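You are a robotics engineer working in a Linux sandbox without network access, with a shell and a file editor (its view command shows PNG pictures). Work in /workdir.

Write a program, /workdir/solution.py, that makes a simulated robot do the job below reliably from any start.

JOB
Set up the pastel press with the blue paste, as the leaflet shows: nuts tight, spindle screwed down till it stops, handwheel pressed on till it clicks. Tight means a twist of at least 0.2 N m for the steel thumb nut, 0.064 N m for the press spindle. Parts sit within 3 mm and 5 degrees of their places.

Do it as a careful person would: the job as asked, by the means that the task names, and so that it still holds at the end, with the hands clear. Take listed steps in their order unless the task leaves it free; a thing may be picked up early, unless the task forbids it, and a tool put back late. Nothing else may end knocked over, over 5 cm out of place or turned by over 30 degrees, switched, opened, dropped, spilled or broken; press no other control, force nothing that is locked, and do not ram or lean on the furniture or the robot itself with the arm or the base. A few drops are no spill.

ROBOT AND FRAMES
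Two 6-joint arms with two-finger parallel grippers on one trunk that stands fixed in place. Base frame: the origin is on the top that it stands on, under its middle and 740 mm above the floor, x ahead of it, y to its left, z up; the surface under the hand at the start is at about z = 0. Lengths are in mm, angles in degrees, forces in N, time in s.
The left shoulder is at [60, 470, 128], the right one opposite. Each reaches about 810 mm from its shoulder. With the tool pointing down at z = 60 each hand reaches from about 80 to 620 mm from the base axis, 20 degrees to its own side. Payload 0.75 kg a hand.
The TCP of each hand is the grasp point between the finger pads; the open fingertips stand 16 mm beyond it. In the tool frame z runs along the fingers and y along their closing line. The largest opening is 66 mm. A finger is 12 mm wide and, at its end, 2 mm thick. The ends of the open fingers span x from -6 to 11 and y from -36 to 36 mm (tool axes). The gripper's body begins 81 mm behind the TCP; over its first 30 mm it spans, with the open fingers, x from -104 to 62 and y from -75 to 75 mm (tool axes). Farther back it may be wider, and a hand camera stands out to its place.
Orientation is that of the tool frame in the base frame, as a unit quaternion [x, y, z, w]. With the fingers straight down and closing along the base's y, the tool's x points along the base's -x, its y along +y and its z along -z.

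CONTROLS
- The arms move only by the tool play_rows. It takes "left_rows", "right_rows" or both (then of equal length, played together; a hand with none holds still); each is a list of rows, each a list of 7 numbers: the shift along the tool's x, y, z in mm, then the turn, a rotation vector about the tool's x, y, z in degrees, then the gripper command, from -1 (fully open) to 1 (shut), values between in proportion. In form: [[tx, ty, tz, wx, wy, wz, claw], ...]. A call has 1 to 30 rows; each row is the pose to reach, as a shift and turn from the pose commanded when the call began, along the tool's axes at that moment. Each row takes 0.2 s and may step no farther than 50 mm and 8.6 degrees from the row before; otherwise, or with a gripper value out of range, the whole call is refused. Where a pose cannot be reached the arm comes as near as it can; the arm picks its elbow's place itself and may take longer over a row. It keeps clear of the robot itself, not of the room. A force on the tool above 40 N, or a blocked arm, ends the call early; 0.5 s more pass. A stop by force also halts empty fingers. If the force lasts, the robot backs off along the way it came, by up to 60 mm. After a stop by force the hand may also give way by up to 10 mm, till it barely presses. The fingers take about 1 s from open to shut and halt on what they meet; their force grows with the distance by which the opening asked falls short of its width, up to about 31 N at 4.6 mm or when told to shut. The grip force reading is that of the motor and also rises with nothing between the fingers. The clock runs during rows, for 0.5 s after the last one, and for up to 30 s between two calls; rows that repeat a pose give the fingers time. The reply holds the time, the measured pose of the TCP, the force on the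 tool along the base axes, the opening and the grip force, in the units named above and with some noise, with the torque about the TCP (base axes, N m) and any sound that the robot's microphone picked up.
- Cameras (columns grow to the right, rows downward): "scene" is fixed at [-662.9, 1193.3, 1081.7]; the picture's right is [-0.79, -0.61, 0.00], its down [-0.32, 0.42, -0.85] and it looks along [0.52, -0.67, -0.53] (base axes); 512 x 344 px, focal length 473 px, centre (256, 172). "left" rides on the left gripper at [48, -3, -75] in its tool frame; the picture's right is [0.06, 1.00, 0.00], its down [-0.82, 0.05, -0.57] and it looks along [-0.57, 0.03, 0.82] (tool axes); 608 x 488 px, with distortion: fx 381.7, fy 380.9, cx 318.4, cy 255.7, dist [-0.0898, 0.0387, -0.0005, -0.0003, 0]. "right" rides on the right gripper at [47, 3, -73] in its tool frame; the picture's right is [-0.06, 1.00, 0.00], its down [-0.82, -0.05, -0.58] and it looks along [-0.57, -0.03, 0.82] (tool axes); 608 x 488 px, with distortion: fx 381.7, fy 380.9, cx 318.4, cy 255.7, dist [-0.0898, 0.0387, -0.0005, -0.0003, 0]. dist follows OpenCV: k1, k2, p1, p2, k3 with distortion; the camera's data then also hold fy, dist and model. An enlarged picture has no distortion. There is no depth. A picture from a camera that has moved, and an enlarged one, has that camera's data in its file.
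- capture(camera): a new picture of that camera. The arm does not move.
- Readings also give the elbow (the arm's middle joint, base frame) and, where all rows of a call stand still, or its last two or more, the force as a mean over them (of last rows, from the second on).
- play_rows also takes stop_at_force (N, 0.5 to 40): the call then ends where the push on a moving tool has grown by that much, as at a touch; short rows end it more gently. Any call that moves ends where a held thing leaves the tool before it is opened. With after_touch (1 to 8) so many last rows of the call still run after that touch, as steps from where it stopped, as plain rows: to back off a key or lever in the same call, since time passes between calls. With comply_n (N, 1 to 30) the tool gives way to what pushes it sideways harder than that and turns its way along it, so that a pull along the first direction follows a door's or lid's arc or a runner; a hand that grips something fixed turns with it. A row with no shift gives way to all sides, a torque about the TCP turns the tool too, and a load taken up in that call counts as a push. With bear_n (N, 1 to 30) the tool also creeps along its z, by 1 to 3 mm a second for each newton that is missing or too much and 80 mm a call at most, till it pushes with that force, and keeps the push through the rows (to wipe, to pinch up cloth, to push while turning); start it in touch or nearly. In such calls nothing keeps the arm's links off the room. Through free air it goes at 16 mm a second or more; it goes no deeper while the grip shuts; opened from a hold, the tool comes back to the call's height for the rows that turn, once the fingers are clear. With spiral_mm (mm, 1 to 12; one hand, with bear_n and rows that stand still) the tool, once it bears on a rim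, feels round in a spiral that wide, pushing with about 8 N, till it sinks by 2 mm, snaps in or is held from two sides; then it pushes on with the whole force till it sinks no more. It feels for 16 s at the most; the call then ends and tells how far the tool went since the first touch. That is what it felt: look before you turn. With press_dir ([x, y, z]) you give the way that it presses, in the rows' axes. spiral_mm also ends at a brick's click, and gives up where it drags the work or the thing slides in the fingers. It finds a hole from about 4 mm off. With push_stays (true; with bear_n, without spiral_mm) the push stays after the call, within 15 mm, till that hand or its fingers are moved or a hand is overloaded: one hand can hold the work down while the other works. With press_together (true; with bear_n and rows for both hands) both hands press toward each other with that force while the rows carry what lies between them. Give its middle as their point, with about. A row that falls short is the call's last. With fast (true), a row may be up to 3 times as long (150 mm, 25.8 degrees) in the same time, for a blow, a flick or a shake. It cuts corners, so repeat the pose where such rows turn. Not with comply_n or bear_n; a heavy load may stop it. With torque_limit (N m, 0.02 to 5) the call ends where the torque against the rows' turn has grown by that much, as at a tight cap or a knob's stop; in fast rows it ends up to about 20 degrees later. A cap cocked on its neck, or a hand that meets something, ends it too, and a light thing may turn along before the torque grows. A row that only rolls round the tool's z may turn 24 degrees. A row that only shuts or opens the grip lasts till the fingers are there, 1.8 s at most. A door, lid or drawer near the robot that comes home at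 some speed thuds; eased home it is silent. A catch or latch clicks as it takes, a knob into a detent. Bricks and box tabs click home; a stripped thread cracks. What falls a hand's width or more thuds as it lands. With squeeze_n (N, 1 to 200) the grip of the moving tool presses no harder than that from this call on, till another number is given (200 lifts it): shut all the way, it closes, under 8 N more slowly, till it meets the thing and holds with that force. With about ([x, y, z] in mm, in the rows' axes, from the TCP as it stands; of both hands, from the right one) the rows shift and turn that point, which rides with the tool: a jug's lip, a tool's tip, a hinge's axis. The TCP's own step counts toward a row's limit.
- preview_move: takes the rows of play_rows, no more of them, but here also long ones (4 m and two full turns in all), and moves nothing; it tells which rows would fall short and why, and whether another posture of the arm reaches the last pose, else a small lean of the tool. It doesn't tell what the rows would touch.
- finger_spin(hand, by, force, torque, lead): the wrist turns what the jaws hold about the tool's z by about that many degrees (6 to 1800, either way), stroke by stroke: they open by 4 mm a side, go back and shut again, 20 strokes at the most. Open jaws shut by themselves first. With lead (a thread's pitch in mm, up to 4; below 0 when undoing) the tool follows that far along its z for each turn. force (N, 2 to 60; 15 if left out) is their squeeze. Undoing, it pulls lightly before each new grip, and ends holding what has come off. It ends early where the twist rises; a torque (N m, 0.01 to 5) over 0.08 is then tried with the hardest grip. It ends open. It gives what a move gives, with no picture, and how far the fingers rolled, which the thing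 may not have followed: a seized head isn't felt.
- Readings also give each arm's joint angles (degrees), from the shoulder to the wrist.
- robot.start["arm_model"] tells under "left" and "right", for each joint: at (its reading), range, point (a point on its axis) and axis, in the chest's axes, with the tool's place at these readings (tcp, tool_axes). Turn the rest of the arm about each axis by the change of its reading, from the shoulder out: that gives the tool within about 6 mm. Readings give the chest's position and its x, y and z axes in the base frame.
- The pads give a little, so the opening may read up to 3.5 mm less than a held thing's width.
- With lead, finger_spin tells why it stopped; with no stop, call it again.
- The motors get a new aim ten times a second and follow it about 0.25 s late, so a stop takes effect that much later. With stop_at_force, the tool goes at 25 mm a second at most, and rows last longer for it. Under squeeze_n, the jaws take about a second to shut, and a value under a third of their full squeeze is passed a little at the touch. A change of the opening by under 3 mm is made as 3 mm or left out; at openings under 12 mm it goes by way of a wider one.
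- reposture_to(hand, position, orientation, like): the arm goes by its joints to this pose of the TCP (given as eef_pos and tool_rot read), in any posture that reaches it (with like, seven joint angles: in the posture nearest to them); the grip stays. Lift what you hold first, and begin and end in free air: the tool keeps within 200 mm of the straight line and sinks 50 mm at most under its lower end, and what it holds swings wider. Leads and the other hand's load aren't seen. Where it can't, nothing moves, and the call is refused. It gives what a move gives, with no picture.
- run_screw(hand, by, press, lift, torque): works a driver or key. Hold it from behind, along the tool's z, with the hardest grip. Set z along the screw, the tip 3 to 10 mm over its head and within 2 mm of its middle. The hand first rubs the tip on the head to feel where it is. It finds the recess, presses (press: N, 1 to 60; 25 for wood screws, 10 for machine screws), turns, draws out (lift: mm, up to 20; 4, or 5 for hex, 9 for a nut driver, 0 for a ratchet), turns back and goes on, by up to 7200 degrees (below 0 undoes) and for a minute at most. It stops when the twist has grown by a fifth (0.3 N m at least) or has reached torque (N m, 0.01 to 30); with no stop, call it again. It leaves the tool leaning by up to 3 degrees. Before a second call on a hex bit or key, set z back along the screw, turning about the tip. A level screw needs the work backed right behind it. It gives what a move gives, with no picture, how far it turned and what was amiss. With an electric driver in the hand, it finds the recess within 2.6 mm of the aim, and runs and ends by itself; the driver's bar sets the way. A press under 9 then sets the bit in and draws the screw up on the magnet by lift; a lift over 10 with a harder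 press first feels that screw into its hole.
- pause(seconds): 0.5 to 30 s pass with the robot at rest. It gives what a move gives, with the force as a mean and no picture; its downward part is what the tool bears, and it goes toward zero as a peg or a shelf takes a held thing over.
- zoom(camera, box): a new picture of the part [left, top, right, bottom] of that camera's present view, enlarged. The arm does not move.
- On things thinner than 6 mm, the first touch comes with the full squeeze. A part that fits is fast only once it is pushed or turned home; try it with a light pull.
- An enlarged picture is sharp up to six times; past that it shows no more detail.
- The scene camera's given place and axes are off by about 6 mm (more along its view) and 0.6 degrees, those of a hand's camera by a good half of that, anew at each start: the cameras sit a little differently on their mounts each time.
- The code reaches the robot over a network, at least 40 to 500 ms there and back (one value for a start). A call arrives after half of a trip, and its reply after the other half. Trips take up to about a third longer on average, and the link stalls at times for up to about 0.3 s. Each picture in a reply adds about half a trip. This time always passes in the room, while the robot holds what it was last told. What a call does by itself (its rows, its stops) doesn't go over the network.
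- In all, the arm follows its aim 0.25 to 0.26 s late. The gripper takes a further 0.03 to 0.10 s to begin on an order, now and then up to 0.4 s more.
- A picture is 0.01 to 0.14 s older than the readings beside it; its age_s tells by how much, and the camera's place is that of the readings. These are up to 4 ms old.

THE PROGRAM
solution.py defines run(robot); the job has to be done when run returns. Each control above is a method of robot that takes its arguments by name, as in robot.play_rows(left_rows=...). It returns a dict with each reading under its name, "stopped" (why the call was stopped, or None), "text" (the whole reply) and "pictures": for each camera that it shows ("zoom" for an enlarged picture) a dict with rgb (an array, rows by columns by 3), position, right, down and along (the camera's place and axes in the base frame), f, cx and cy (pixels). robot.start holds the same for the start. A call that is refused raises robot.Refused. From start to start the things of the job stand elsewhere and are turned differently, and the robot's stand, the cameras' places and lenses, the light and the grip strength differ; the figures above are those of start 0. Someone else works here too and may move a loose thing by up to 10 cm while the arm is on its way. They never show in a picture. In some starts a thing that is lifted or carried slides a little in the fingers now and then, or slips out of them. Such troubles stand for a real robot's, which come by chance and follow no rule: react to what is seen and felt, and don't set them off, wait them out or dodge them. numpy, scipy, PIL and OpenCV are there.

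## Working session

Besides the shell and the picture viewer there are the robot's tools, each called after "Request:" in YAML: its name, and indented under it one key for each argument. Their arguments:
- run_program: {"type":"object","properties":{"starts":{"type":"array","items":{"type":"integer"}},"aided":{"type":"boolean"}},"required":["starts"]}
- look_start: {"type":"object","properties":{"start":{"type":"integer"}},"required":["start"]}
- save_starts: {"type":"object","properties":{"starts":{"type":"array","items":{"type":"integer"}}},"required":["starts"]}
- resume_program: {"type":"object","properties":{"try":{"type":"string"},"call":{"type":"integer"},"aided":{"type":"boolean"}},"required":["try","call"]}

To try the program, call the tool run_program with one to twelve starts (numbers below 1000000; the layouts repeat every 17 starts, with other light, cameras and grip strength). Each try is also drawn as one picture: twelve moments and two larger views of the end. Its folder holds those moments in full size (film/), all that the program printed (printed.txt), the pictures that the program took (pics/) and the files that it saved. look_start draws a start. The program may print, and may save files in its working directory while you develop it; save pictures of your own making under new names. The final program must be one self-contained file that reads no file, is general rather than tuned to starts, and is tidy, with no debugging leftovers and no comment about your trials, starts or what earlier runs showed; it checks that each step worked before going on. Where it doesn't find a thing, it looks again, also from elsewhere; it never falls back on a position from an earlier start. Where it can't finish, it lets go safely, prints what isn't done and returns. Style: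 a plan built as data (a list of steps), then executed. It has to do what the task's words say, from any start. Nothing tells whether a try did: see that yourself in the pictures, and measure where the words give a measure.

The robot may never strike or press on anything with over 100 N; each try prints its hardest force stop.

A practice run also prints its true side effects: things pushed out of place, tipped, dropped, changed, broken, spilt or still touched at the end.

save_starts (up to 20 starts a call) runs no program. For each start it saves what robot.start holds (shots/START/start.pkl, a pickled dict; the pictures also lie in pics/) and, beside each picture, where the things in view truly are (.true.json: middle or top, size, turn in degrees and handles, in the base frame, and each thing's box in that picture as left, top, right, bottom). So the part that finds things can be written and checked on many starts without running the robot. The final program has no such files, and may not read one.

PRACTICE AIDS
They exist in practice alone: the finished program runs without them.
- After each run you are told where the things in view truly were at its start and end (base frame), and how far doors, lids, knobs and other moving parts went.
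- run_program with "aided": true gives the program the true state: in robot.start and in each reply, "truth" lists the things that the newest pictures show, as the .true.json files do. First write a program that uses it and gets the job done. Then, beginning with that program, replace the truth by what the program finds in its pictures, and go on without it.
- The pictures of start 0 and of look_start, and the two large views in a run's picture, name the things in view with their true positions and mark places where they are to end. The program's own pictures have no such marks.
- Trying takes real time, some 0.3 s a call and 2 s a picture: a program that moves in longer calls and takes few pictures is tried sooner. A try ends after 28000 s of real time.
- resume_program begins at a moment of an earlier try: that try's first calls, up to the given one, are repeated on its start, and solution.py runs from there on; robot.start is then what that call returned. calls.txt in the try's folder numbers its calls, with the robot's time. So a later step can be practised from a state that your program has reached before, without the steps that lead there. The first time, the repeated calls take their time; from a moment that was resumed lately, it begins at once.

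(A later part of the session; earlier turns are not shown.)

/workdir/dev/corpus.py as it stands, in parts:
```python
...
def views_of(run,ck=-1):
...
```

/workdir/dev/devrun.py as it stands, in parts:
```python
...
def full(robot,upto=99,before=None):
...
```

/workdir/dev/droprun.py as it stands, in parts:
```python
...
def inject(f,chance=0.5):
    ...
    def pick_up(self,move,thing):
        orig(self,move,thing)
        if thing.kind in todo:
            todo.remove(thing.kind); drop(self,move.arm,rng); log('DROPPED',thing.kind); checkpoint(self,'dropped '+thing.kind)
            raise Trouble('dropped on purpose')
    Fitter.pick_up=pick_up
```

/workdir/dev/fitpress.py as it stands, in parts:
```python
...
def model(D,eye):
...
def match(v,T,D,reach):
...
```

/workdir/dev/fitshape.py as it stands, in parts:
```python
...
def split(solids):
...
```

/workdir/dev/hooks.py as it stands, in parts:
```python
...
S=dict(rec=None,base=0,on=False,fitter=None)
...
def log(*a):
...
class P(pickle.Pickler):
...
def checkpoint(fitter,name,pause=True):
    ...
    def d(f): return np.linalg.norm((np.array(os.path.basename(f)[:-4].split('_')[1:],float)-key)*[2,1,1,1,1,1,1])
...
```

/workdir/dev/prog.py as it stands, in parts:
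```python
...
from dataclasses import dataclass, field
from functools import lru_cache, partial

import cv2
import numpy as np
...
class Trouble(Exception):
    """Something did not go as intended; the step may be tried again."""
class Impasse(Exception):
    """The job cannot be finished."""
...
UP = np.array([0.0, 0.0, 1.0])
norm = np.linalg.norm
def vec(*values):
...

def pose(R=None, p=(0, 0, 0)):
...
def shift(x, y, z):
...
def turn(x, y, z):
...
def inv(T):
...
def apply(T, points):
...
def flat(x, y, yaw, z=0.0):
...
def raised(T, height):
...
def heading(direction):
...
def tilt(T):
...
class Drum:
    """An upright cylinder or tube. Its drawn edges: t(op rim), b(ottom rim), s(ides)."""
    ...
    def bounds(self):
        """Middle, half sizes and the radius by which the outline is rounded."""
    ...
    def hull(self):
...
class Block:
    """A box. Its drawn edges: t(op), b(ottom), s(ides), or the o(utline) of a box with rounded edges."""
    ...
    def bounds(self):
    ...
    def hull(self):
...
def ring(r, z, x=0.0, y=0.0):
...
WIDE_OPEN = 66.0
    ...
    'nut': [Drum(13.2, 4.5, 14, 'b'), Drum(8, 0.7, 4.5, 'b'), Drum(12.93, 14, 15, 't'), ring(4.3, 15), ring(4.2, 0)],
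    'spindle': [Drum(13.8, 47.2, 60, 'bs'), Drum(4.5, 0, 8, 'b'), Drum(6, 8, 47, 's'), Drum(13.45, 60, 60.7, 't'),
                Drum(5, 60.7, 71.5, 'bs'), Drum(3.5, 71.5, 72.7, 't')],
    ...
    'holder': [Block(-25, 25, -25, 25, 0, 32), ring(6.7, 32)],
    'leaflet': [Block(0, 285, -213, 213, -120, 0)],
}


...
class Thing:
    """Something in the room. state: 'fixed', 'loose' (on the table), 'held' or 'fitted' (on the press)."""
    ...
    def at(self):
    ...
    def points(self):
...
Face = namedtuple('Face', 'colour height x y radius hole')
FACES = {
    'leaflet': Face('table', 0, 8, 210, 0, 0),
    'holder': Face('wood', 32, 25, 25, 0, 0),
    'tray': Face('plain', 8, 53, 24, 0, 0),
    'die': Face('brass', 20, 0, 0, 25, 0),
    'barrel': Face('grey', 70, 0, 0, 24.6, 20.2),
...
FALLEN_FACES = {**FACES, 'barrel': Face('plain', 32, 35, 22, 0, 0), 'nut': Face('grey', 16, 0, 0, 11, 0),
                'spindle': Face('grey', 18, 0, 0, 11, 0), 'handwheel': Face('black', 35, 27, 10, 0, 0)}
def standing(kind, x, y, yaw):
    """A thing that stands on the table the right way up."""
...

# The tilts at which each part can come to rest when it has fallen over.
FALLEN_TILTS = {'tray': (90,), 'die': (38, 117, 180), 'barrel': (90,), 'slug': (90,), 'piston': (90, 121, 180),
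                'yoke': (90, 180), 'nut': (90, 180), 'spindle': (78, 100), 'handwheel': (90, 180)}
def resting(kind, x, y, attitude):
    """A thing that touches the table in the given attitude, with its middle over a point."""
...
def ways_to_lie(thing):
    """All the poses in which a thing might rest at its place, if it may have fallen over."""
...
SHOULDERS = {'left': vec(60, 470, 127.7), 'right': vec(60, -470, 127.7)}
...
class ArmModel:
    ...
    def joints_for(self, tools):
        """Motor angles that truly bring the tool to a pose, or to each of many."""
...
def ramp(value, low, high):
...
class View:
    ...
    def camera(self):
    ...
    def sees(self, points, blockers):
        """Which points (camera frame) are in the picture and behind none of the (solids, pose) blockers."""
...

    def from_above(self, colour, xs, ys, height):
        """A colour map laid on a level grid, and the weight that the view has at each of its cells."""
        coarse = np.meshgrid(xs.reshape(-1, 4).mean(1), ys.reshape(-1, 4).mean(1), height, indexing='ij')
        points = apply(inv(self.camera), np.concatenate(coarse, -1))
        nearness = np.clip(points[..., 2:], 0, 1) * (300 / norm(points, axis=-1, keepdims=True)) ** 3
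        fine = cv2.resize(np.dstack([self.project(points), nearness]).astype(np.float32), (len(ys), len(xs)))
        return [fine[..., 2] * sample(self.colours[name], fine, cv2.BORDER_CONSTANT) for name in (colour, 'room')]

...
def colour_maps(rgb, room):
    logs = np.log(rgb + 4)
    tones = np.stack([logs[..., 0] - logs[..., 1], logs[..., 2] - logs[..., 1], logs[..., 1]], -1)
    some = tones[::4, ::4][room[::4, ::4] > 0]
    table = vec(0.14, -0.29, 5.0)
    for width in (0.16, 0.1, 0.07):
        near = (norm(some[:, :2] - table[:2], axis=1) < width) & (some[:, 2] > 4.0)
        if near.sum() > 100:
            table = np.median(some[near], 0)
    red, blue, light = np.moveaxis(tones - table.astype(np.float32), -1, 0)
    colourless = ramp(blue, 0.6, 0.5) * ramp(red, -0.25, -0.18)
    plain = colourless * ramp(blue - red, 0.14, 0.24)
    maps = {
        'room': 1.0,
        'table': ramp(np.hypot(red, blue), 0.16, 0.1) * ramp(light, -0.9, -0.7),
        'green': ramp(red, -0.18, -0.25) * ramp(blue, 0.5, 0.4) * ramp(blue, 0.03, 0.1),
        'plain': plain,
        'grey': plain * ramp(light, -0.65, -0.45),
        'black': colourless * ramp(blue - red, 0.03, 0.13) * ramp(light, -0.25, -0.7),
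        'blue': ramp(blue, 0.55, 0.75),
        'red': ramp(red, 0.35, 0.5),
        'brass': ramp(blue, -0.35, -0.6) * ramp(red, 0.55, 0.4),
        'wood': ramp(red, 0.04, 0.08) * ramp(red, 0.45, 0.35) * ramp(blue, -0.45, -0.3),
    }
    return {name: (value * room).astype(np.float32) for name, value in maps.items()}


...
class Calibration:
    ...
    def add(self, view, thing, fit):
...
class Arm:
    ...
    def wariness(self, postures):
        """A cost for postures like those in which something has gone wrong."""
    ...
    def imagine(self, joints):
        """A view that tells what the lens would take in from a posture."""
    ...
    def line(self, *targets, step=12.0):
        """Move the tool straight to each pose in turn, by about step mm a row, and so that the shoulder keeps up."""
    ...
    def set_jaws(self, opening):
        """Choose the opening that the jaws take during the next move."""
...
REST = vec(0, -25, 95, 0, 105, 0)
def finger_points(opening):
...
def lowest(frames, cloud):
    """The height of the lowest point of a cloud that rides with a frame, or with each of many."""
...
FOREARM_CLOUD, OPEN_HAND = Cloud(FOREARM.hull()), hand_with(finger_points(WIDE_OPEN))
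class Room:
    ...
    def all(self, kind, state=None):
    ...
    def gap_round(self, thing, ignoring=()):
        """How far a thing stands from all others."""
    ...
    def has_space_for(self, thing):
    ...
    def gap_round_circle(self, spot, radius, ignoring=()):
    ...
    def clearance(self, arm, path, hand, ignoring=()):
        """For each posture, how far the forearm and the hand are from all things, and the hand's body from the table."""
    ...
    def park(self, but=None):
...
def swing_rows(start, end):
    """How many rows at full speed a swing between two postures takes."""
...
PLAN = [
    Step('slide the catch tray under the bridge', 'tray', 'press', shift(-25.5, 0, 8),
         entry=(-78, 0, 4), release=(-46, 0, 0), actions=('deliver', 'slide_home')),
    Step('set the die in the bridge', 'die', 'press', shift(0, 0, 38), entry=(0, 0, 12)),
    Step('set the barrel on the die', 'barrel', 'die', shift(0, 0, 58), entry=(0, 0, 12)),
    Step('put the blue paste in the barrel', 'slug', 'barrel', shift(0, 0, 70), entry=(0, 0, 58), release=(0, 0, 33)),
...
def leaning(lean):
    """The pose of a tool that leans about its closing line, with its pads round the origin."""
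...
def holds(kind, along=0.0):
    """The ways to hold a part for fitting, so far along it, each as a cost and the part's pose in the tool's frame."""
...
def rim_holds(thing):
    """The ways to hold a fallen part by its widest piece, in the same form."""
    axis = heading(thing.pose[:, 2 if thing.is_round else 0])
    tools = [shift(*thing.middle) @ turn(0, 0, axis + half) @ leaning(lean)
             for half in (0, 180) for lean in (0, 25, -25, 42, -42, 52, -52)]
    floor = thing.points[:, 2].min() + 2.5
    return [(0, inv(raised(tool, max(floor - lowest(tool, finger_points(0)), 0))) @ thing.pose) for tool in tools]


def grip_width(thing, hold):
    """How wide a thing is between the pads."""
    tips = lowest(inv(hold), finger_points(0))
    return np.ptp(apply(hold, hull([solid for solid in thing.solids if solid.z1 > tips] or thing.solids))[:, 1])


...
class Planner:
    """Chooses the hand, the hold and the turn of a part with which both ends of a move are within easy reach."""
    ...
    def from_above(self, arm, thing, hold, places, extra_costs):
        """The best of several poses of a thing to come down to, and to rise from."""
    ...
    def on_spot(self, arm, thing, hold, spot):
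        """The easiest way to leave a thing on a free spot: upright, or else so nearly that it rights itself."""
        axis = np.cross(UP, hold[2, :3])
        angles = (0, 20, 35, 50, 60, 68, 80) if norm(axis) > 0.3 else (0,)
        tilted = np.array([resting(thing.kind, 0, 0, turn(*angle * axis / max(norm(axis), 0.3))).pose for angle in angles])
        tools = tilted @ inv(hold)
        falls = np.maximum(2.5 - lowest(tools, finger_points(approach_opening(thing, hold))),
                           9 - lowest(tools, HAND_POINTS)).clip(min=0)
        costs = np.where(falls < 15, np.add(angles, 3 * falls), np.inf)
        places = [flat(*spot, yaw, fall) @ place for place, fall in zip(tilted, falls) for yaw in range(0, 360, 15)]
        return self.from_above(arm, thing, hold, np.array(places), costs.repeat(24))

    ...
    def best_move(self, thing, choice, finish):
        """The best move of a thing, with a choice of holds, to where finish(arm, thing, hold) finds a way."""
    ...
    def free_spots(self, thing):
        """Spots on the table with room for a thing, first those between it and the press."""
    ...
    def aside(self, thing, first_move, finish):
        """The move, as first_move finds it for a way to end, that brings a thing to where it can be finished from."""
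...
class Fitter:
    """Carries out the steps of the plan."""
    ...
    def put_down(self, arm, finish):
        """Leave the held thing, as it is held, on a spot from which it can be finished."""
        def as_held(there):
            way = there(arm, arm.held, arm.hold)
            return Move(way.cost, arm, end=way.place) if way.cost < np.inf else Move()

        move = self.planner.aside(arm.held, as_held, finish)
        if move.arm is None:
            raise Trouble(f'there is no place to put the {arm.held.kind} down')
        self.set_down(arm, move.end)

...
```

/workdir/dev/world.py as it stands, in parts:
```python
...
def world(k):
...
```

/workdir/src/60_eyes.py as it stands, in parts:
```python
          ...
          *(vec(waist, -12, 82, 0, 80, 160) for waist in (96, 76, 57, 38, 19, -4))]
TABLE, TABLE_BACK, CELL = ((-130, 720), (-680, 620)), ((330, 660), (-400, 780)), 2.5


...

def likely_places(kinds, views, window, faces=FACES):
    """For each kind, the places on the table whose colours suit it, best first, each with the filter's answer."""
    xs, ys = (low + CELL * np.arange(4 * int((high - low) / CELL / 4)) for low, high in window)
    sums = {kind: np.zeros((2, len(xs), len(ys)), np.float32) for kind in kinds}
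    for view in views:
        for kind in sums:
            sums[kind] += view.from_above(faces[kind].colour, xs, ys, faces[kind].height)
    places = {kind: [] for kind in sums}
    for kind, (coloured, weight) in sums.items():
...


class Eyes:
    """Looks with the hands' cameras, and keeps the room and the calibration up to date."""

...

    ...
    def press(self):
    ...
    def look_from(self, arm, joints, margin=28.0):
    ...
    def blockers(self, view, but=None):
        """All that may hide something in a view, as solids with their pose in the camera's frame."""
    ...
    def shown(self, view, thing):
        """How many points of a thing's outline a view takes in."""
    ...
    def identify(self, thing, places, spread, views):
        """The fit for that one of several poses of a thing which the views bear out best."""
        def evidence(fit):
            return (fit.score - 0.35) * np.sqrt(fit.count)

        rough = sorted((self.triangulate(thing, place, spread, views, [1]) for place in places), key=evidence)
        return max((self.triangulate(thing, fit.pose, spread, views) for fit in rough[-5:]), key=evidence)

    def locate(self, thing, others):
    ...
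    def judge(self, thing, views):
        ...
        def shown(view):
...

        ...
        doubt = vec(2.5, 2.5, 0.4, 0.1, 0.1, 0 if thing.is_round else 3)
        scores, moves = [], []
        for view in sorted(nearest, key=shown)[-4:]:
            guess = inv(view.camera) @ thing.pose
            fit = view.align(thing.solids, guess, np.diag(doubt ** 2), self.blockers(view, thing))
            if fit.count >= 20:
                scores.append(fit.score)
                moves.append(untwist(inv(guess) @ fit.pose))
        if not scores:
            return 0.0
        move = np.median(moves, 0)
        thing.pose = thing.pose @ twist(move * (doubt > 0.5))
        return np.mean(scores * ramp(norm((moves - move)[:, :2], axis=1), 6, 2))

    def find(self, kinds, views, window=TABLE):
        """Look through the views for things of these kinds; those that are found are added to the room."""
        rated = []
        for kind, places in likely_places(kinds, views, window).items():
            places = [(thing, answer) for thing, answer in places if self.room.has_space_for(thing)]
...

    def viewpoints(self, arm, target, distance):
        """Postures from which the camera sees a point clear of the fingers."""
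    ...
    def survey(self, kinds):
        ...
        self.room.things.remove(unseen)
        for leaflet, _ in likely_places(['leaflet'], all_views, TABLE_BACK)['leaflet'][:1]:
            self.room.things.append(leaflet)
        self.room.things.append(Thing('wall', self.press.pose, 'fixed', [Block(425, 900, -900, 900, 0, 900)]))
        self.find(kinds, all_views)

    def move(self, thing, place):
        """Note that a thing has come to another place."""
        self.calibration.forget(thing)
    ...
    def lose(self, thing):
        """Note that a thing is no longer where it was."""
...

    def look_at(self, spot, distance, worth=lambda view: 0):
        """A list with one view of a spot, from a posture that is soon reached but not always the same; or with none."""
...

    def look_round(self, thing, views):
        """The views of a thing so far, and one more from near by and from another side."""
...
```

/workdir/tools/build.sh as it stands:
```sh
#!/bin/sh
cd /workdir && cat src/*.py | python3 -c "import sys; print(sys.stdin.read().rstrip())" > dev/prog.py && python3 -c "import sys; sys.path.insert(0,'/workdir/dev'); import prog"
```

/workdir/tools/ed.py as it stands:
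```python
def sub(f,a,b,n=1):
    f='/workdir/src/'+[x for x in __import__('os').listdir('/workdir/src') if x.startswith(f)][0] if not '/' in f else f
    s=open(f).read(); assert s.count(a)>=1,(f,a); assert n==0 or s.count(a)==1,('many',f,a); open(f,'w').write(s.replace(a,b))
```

View /workdir/tmp/a.png

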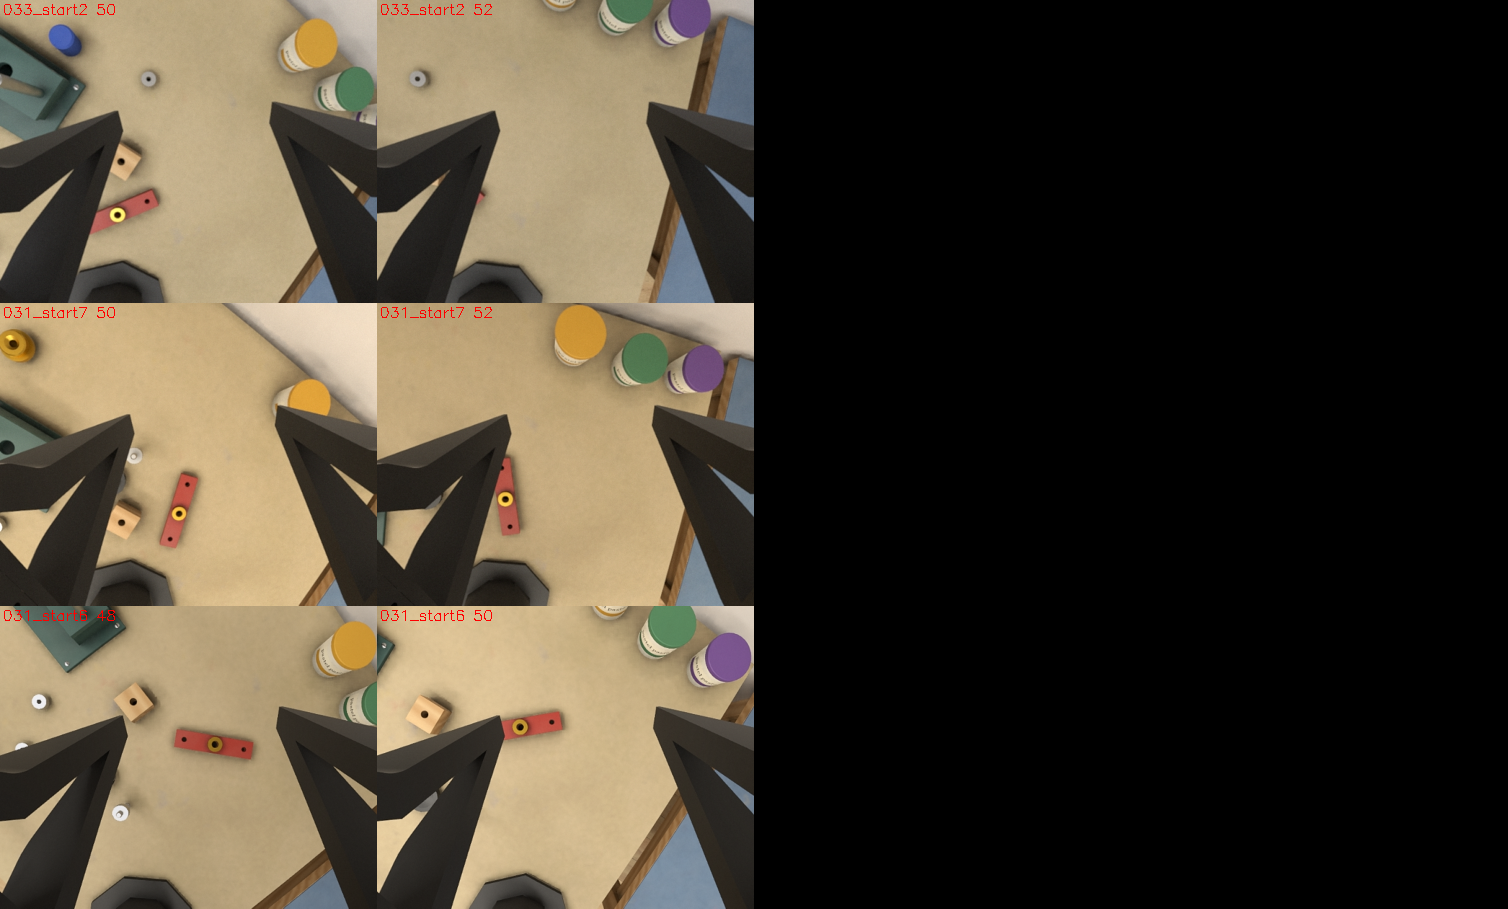

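```bash
cd /workdir && python3 - <<'P'
import sys; sys.path.insert(0,'tools')
from ed import sub
sub('10','''Drum(4.5, 0, 8, 'b'), Drum(6, 8, 47, 's')''','''Drum(4.5, 0, 8, 'bs'), Drum(5.8, 8, 47, '')''')
sub('10','''    'leaflet': [Block(0, 285, -213, 213, -120, 0)],
''','''    'leaflet': [Block(0, 285, -213, 213, -120, 0)],
    'tub': [Drum(41, 0, 79, 't')],
''')
sub('10','''    'holder': Face('wood', 32, 25, 25, 0, 0),
''','''    'tub': Face('vivid', 76, 0, 0, 41, 0),
    'holder': Face('wood', 32, 25, 25, 0, 0),
''')
sub('10','''# The tilts at which each part can come to rest when it has fallen over.
''','''# The steepest tilt from which each part rights itself, and those at which it can come to rest when it has fallen.
RIGHTING = {'tray': 70, 'die': 69, 'barrel': 30, 'slug': 30, 'piston': 52, 'yoke': 62, 'nut': 67, 'spindle': 0,
            'handwheel': 72}
''')
sub('30','''        'green': ramp''','''        'vivid': ramp(np.hypot(red, blue), 0.33, 0.45),
        'green': ramp''')
sub('30','''    def from_above(self, colour, xs, ys, height):''','''    def from_above(self, colour, xs, ys, height, blockers):''')
sub('30','''        fine = cv2.resize(''','''        if blockers:
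            nearness *= self.sees(points.reshape(-1, 3), blockers).reshape(nearness.shape)
        fine = cv2.resize(''')
sub('60','''def likely_places(kinds, views, window, faces=FACES):''','''def likely_places(kinds, views, window, faces=FACES, blockers=lambda view: []):''')
sub('60','''xs, ys, faces[kind].height)''','''xs, ys, faces[kind].height, blockers(view))''')
sub('60','''TABLE, TABLE_BACK, CELL = ((-130, 720), (-680, 620)), ((330, 660), (-400, 780)), 2.5
''','''TABLE, BACK_LEFT, BACK_RIGHT = ((-130, 720), (-680, 620)), ((330, 660), (-400, 780)), ((400, 800), (-880, 0))
CELL = 2.5
''')
sub('60','''all_views, TABLE_BACK)''','''all_views, BACK_LEFT)''')
sub('60','''        self.find(kinds, all_views)
''','''        self.find(kinds, all_views)
        for tub, answer in likely_places(['tub'], all_views, BACK_RIGHT)['tub']:
            self.room.things += [tub] * bool(answer > 0.45 and self.room.has_space_for(tub))
''')
sub('60','''    def find(self, kinds, views, window=TABLE):''','''    def find(self, kinds, views):''')
sub('60','''likely_places(kinds, views, window).items()''','''likely_places(kinds, views, TABLE).items()''')
sub('60','''        def evidence(fit):
            return (fit.score - 0.35) * np.sqrt(fit.count)

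''','')
sub('60','''class Eyes:''','''def evidence(fit):
    """How far a fit is better than one that comes by chance."""
    return (fit.score - 0.35) * np.sqrt(fit.count)


class Eyes:''')
s=open('src/60_eyes.py').read()
i=s.index('    def look_at(self')
s=s[:i]+'''    def look_round(self, thing, views, distance=170):
        """The views of a thing so far and, if an arm can take it, one more from another side."""
        def cost(view):
            sides = np.array([other.camera[:3, 3] - spot for other in (view, *views)])
            sides /= norm(sides, axis=1, keepdims=True)
            worth = 60 * norm(sides[1:] - sides[0], axis=1).min(initial=0.9) + 25 * np.log(self.shown(view, thing) + 5)
            return swing_rows(here, view.joints) + self.chance.uniform(0, 12) - worth

        spot = thing.middle
        arms = sorted(self.arms, key=lambda arm: norm(spot - SHOULDERS[arm.side]) + 0.3 * norm(spot - arm.tool[:3, 3]))
        for farther, arm in product((15 * len(views), 90, 150), arms):
            options, here = self.viewpoints(arm, spot, distance + farther), arm.joints
            options = options[self.room.clearance(arm, options, OPEN_HAND, self.arms) > 30]
            if len(options):
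                costs = [cost(arm.imagine(joints)) for joints in options] + arm.wariness(options)
                self.room.park(but=arm)
                arm.set_jaws(WIDE_OPEN)
                return views + [self.look_from(arm, options[np.argmin(costs)])]
        return views

    def suspects(self, kind, views, spot, reach):
        """Things of a kind, upright or fallen, that the views' colours suggest near a spot; the likeliest first."""
        window = np.add.outer(spot[:2], (-reach, reach))
        places = [entry for faces in (FACES, FALLEN_FACES) if kind in faces
                  for entry in likely_places([kind], views, window, faces, self.blockers)[kind]]
        places.sort(key=lambda entry: -entry[1])
        return [thing for thing, _ in places if self.room.gap_round_circle(thing.at, 6) > 0][:3]

    def examine(self, thing):
        """Look at a suspected thing from near by. If it is there, it is added to the room just as it lies."""
        views = self.look_round(thing, self.look_round(thing, []))
        places = [place for near in self.suspects(thing.kind, views, thing.at, 100) for place in ways_to_lie(near)]
        if not places:
            return False
        fit = self.identify(thing, places, vec(5, 5, 0.3, 2, 2, 7 if thing.is_round else 4), views)
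        log('examine', thing.kind, thing.at, fit.score, fit.count, tilt(fit.pose), fit.pose[:3, 3])  #D
        thing.pose = fit.pose
        if fit.score > 0.58 and evidence(fit) > 4.3 and self.room.has_space_for(thing):
            self.room.things.append(thing)
        return thing in self.room.things

    def search(self, kind):
        """Look for a thing round where it was last seen, and from there on all over the table, and that twice."""
        near = self.last_seen.get(kind, self.press.at)
        grid = [vec(x, y, 0) for x in np.arange(TABLE[0][0] + 110, TABLE[0][1], 200)
                for y in np.arange(TABLE[1][0] + 100, TABLE[1][1], 220)]
        views, tried = [], []
        for spot in 2 * ([near] * 3 + sorted(grid, key=lambda spot: norm(spot - near))):
            area = Thing('area', shift(*spot), 'fixed', [ring(radius, 10) for radius in (30, 70, 130)])
            views = self.look_round(area, views[-2:], 320)
            for thing in self.suspects(kind, views, spot, 240) if len(views) > 1 else []:
                if all(norm(thing.at - place) > 30 for place in tried[-8:]):
                    tried.append(thing.at)
                    if self.examine(thing):
                        return
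        raise Impasse(f'no {kind} is to be seen')

'''
open('src/60_eyes.py','w').write(s)
sub('00','''from functools import lru_cache, partial
''','''from functools import lru_cache, partial
from itertools import islice, product
''')
sub('70','''    """The ways to hold a fallen part by its widest piece, in the same form."""
    axis = heading(thing.pose[:, 2 if thing.is_round else 0])
    tools = [shift(*thing.middle) @ turn(0, 0, axis + half) @ leaning(lean)
             for half in (0, 180) for lean in (0, 25, -25, 42, -42, 52, -52)]
    floor = thing.points[:, 2].min() + 2.5
    return [(0, inv(raised(tool, max(floor - lowest(tool, finger_points(0)), 0))) @ thing.pose) for tool in tools]
''','''    """The ways to hold a fallen part by its widest piece, or else by its longest, in the same form."""
    axis, floor = heading(thing.pose[:, 2 if thing.is_round else 0]), thing.points[:, 2].min() + 2.5
    pieces = {max(thing.solids, key=lambda solid: solid.z1 - solid.z0): 25, thing.solids[0]: 0}
    tools = [(pieces[piece], shift(*apply(thing.pose, piece.bounds()[0])) @ turn(0, 0, axis + half) @ leaning(lean))
             for piece in reversed(pieces) for half in (0, 180) for lean in (0, 25, -25, 44, -44, 56, -56)]
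    return [(cost, inv(raised(tool, max(floor - lowest(tool, finger_points(0)), 0))) @ thing.pose)
            for cost, tool in tools]
''')
sub('70','''    tips = lowest(inv(hold), finger_points(0))
    return np.ptp(apply(hold, hull([solid for solid in thing.solids if solid.z1 > tips] or thing.solids))[:, 1])
''','''    levels = apply(inv(hold), FINGER_ENDS)[:, 2]
    pinched = [solid for solid in thing.solids if solid.z1 > levels.min() and solid.z0 < levels.max()]
    return np.ptp(apply(hold, hull(pinched or thing.solids))[:, 1])
''')
sub('70','''LEANS = ''','''FINGER_ENDS = np.array([point for point in finger_points(0) if point[2] > -20])
LEANS = ''')
sub('70','''        """The easiest way to leave a thing on a free spot: upright, or else so nearly that it rights itself."""
        axis = np.cross(UP, hold[2, :3])
        angles = (0, 20, 35, 50, 60, 68, 80) if norm(axis) > 0.3 else (0,)
        tilted = np.array([resting(thing.kind, 0, 0, turn(*angle * axis / max(norm(axis), 0.3))).pose for angle in angles])
''','''        """The easiest way to leave a thing on a free spot: upright, so that it rights itself, or on its side."""
        axis, on_side = np.cross(UP, hold[2, :3]), min(FALLEN_TILTS[thing.kind], key=lambda angle: abs(angle - 85))
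        angles = np.unique([*np.linspace(0, RIGHTING[thing.kind], 5), on_side] if norm(axis) > 0.3 else [0])
        tilted = [resting(thing.kind, 0, 0, turn(*angle * axis / max(norm(axis), 0.3))).pose for angle in angles]
''')
sub('70','''np.where(falls < 15, np.add(angles, 3 * falls), np.inf)''','''np.where(falls < 22, angles + 2 * falls, np.inf)''')
sub('70','''        moves = []
        for spot in self.free_spots(thing):
            move = first_move(partial(self.on_spot, spot=spot))
            if move.arm:
                then = self.best_move(standing(thing.kind, *spot, heading(move.end[:, 0])), holds(thing.kind), finish)
                moves += [move._replace(cost=move.cost + then.cost)] * bool(then.arm)
            if len(moves) == 4:
                break
''','''        moves = []
        for spot in islice(self.free_spots(thing), 60):
            move = first_move(partial(self.on_spot, spot=spot))
            if move.arm:
                upright = tilt(move.end) < RIGHTING[thing.kind] + 1
                left = Thing(thing.kind, flat(*spot, heading(move.end[:, 0])) if upright else move.end)
                then = min(self.best_move(left, holds(thing.kind), finish).cost, np.inf if upright else 200)
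                moves += [move._replace(cost=move.cost + then)] * bool(then < np.inf)
            if len(moves) == 4:
                break
''')
sub('80','''            if move.arm is None:
                break
            log('RELAY\'''','''            if move.arm is None:
                self.eyes.lose(thing)
                break
            log('RELAY\'''')
sub('10','''FALLEN_FACES = {**FACES, 'barrel\'''','''FALLEN_FACES = {'barrel\'''')
P
sh tools/build.sh; cat > tmp/t26.py <<'P'
import sys; sys.path.insert(0,'/workdir/dev')
from corpus import *
from multiprocessing import Pool
def one(run):
    f,views=views_of(run,0); n=int(os.path.basename(sorted(glob.glob('/workdir/runs/%s/ck/*.pkl'%run))[0])[:4])
    views=[v for v in views if v.call<=n]
    P=likely_places(['tub'],views,BACK_RIGHT)['tub']; out=[]
    for t,a in P:
        if f.room.has_space_for(t): f.room.things.append(t); out.append('%.2f@%s'%(a,apply(inv(f.eyes.press.pose),t.at)[:2].round()))
    return run+' '+' '.join(out)
if __name__=='__main__':
    cv2.setNumThreads(1)
    with Pool(2) as p: print('\n'.join(p.map(one,[os.path.basename(d) for d in sorted(glob.glob('/workdir/runs/03[13]_*'))])))
P
OMP_NUM_THREADS=1 python3 tmp/t26.py
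```

```text
031_start13 0.88@[ 340. -380.] 0.83@[ 327. -494.] 0.76@[ 341. -610.] 0.29@[ 267. -731.]
031_start15 0.94@[ 340. -381.] 0.90@[ 328. -496.] 0.87@[ 342. -611.] 0.31@[ 346. -743.]
031_start16 0.88@[ 339. -379.] 0.87@[ 328. -494.] 0.77@[ 340. -609.] 0.41@[ 180. -623.] 0.36@[ 334. -732.] 0.32@[ 251. -733.]
031_start17 0.90@[ 341. -381.] 0.85@[ 328. -496.] 0.85@[ 341. -611.] 0.49@[ 334. -721.]
031_start20 0.87@[ 340. -379.] 0.84@[ 328. -494.] 0.71@[ 340. -609.] 0.37@[ 268. -737.] 0.29@[ 186. -627.]
031_start23 0.83@[ 339. -380.] 0.82@[ 329. -495.] 0.79@[ 341. -610.] 0.39@[ 332. -870.] 0.34@[ 202. -757.] 0.31@[  55. -759.] 0.29@[ 317. -765.]
031_start27 0.89@[ 339. -382.] 0.84@[ 327. -494.] 0.78@[ 340. -612.] 0.28@[ 292. -722.] 0.28@[ 222. -567.]
031_start29 0.82@[ 327. -495.] 0.81@[ 338. -380.] 0.56@[ 338. -610.] 0.31@[ 194. -746.]
031_start6 0.80@[ 339. -380.] 0.80@[ 326. -495.] 0.78@[ 338. -610.] 0.37@[ 327. -855.] 0.33@[ 210. -762.]
031_start7 0.91@[ 339. -381.] 0.82@[ 327. -496.] 0.74@[ 339. -611.] 0.31@[ 229. -561.]
031_start8 0.92@[ 340. -380.] 0.86@[ 329. -495.] 0.85@[ 340. -610.] 0.35@[ 342. -820.] 0.30@[ 289. -756.]
031_start9 0.86@[ 338. -380.] 0.79@[ 328. -495.] 0.72@[ 342. -610.] 0.32@[ 281. -732.]
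033_start0 0.92@[ 340. -379.] 0.82@[ 328. -494.] 0.72@[ 340. -609.] 0.40@[ 345. -716.] 0.28@[ 243. -579.]
033_start1 0.88@[ 339. -380.] 0.83@[ 327. -495.] 0.71@[ 340. -610.] 0.29@[ 257. -731.]
033_start10 0.92@[ 340. -381.] 0.84@[ 327. -496.] 0.78@[ 340. -611.] 0.32@[ 235. -576.] 0.26@[ 278. -721.]
033_start11 0.85@[ 340. -379.] 0.84@[ 327. -494.] 0.82@[ 340. -611.] 0.32@[ 337. -836.] 0.31@[ 252. -749.]
033_start12 0.80@[ 338. -378.] 0.77@[ 327. -495.] 0.58@[ 338. -608.] 0.30@[ 209. -804.]
033_start14 0.81@[ 340. -379.] 0.74@[ 328. -494.] 0.65@[ 341. -612.] 0.31@[ 156. -612.] 0.28@[  83. -673.] 0.27@[ 286. -727.]
033_start15 0.93@[ 340. -381.] 0.88@[ 328. -496.] 0.85@[ 342. -611.] 0.31@[ 341. -806.]
033_start2 0.83@[ 337. -379.] 0.78@[ 327. -494.] 0.61@[ 340. -611.] 0.36@[ 148. -597.] 0.33@[ 320. -721.] 0.29@[  83. -662.]
033_start29 0.81@[ 338. -380.] 0.80@[ 327. -495.] 0.58@[ 338. -610.] 0.32@[ 194. -746.]
033_start3 0.87@[ 340. -379.] 0.83@[ 328. -494.] 0.77@[ 341. -609.] 0.35@[ 173. -615.] 0.32@[ 339. -737.]
033_start4 0.87@[ 340. -381.] 0.85@[ 327. -494.] 0.75@[ 340. -611.] 0.31@[ 275. -731.] 0.30@[ 185. -623.]
033_start5 0.88@[ 328. -496.] 0.87@[ 338. -381.] 0.85@[ 338. -611.] 0.38@[ 273. -739.]
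```

```bash
cd /workdir && python3 - <<'P'
import sys; sys.path.insert(0,'tools')
from ed import sub
sub('60','answer > 0.45 and','answer > 0.48 and')
P
sh tools/build.sh; cat > tmp/t27.py <<'P'
import sys; sys.path.insert(0,'dev')
from world import *
import prog
from multiprocessing import Pool
class A(Arm):
    joints=property(lambda s:s.q); opening=property(lambda s:s.w)
KS=dict((a.split(':')[0],int(a.split(':')[1])) for a in sys.argv[1].split(',')); N=int(sys.argv[2])
def one(k):
    rng=np.random.default_rng(k); arms,room=world(k); pl=Planner(room); out=[]; t0=time.time()
    for a in arms: a.__class__=A; a.q=REST; a.w=66
    for st in PLAN:
        P=room.all('press')[0].pose; th=room.all(st.kind,'loose')[0]; home=th.at.copy(); fin=partial(pl.on_press,step=st)
        if st.kind in KS:
            out.append(' '+st.kind[:3]+':')
            for _ in range(N):
                while 1:
                    xy=home[:2]+turn(0,0,rng.uniform(0,360))[:2,0]*rng.uniform(20,110)
                    th.pose=resting(st.kind,*xy,turn(0,0,rng.uniform(0,360))@turn(KS[st.kind],0,0)).pose
                    if room.gap_round(th)>0: break
                t1=time.time(); m=pl.best_move(th,holds(st.kind),fin)
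                if m.arm: out.append('D%d '%m.cost); continue
                m=pl.aside(th,partial(pl.best_move,th,rim_holds(th)),fin)
                out.append('R%d/t%d/w%d(%.0fs) '%(m.cost,round(tilt(m.end)),grip_width(th,m.hold),time.time()-t1) if m.arm else 'XX(gap %d %.0fs) '%(room.gap_round(th),time.time()-t1))
        th.pose,th.state=P@st.seat,'fitted'
    return '%2d '%k+''.join(out)
if __name__=='__main__':
    with Pool(2) as p: print('\n'.join(p.map(one,range(17),1)))
P
time OMP_NUM_THREADS=1 python3 tmp/t27.py barrel:90,spindle:78 4
```

```text
 0  bar:D81 D83 R128/t30/w49(16s) D82  spi:D54 D56 D70 D54 
 1  bar:D75 D137 D76 D128  spi:R141/t78/w27(23s) D123 D118 D91 
 2  bar:D79 D77 D121 D80  spi:D160 D51 R183/t78/w11(7s) D52 
 3  bar:D76 D77 D77 D78  spi:D50 R215/t78/w11(8s) D52 R178/t78/w11(7s) 
 4  bar:D75 D76 D79 D138  spi:D64 XX(gap 0 68s) R196/t78/w11(6s) D53 
 5  bar:R292/t90/w49(14s) D76 R180/t90/w49(14s) R28/t23/w49(11s)  spi:D54 D93 D64 D64 
 6  bar:R152/t30/w49(12s) D212 D85 R108/t30/w49(11s)  spi:D54 D67 D54 D54 
 7  bar:D78 D78 D77 D155  spi:D78 D50 D54 D51 
 8  bar:D75 R106/t23/w49(9s) D85 D77  spi:D69 D64 D62 D96 
 9  bar:R66/t23/w49(13s) D78 D77 R162/t23/w49(18s)  spi:D63 D120 D51 D55 
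10  bar:D175 D77 R81/t23/w49(13s) D85  spi:R185/t78/w27(6s) D62 R191/t78/w27(7s) D65 
11  bar:D77 D77 D77 D77  spi:D51 D54 D63 D95 
12  bar:D75 D75 R93/t30/w49(11s) D107  spi:D63 D96 D62 D52 
13  bar:D75 D77 R31/t0/w49(8s) D87  spi:D69 D51 D57 D72 
14  bar:D129 D113 D112 D215  spi:D54 D62 D64 D78 
15  bar:R85/t30/w49(10s) D108 D87 D81  spi:D50 R22/t0/w27(2s) D61 D50 
16  bar:D79 D78 R425/t90/w49(23s) D84  spi:D51 R150/t78/w27(5s) D52 R158/t78/w27(5s) 
real	3m38.027s
user	6m47.404s
sys	0m1.594s
```

```bash
cd /workdir && cat >> dev/droprun.py <<'P'
def slip(f,arm,rng):
    th=arm.held; d=turn(0,0,rng.uniform(0,360))[:3,0]; t0=arm.tool
    a=shift(*d*rng.uniform(0,30)+UP*rng.uniform(0,50))@t0
    if f.room.clearance(arm,arm.model.joints_for([shift(*d*15)@a]),OPEN_HAND).min()<15: d=d*0; a=t0
    arm.line(a); arm.held=None; arm.set_jaws(66); arm.line(shift(*d*15+UP*10)@a,step=4)
    th.pose=arm.tool@arm.hold; f.eyes.lose(th)
def inject2(f):
    rec=hooks.S['rec']; rec.cap=1000; rng=np.random.default_rng(int(abs(rec.start['left_eef_pos'][0])*10))
    todo={'spindle'}|({'barrel'} if rng.random()<.3 else set()); orig=Fitter.pick_up
    def pick_up(self,move,thing):
        orig(self,move,thing)
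        if thing.kind in todo:
            todo.remove(thing.kind); (slip if thing.kind=='spindle' else drop)(self,move.arm,rng); log('DROPPED',thing.kind); checkpoint(self,'dropped '+thing.kind)
            raise Trouble('dropped on purpose')
    Fitter.pick_up=pick_up
P
cat > solution.py <<'P'
import sys; sys.path.insert(0,'/workdir/dev')
from droprun import full, inject2
def run(robot): full(robot,before=inject2)
P
cat > tools/ev.sh <<'P'
#!/bin/sh
# ev.sh RUNPREFIX starts...
r=$1; shift
for s in "$@"; do echo "=== $s"; grep -E "examine|TROUBLE|DROPPED|FAILED|RELAY|Error|Impasse|FINISHED" /workdir/runs/${r}_start$s/log.txt | grep -v "on purpose" | python3 -c "
import sys,re
n=0;last=None
for l in sys.stdin:
    l=re.sub(r' +',' ',l.strip()).replace('[ ','[').replace(' ]',']')
    m=re.match(r'(\[\d+\]) examine (\w+) \[.*?\] ([\d.]+) (\d+) ([\d.]+) (.*)',l)
    if m:
        if float(m[3])<0.5: n+=1; continue
        l='%s ex %s %s/%s tilt %s %s'%m.groups()
    if n: print('   (%d low)'%n); n=0
    if l.split(' ',1)[-1]!=last: print(l[:110])
    last=l.split(' ',1)[-1]
if n: print('   (%d low)'%n)
"; done
P
```

```text
(no output)
```

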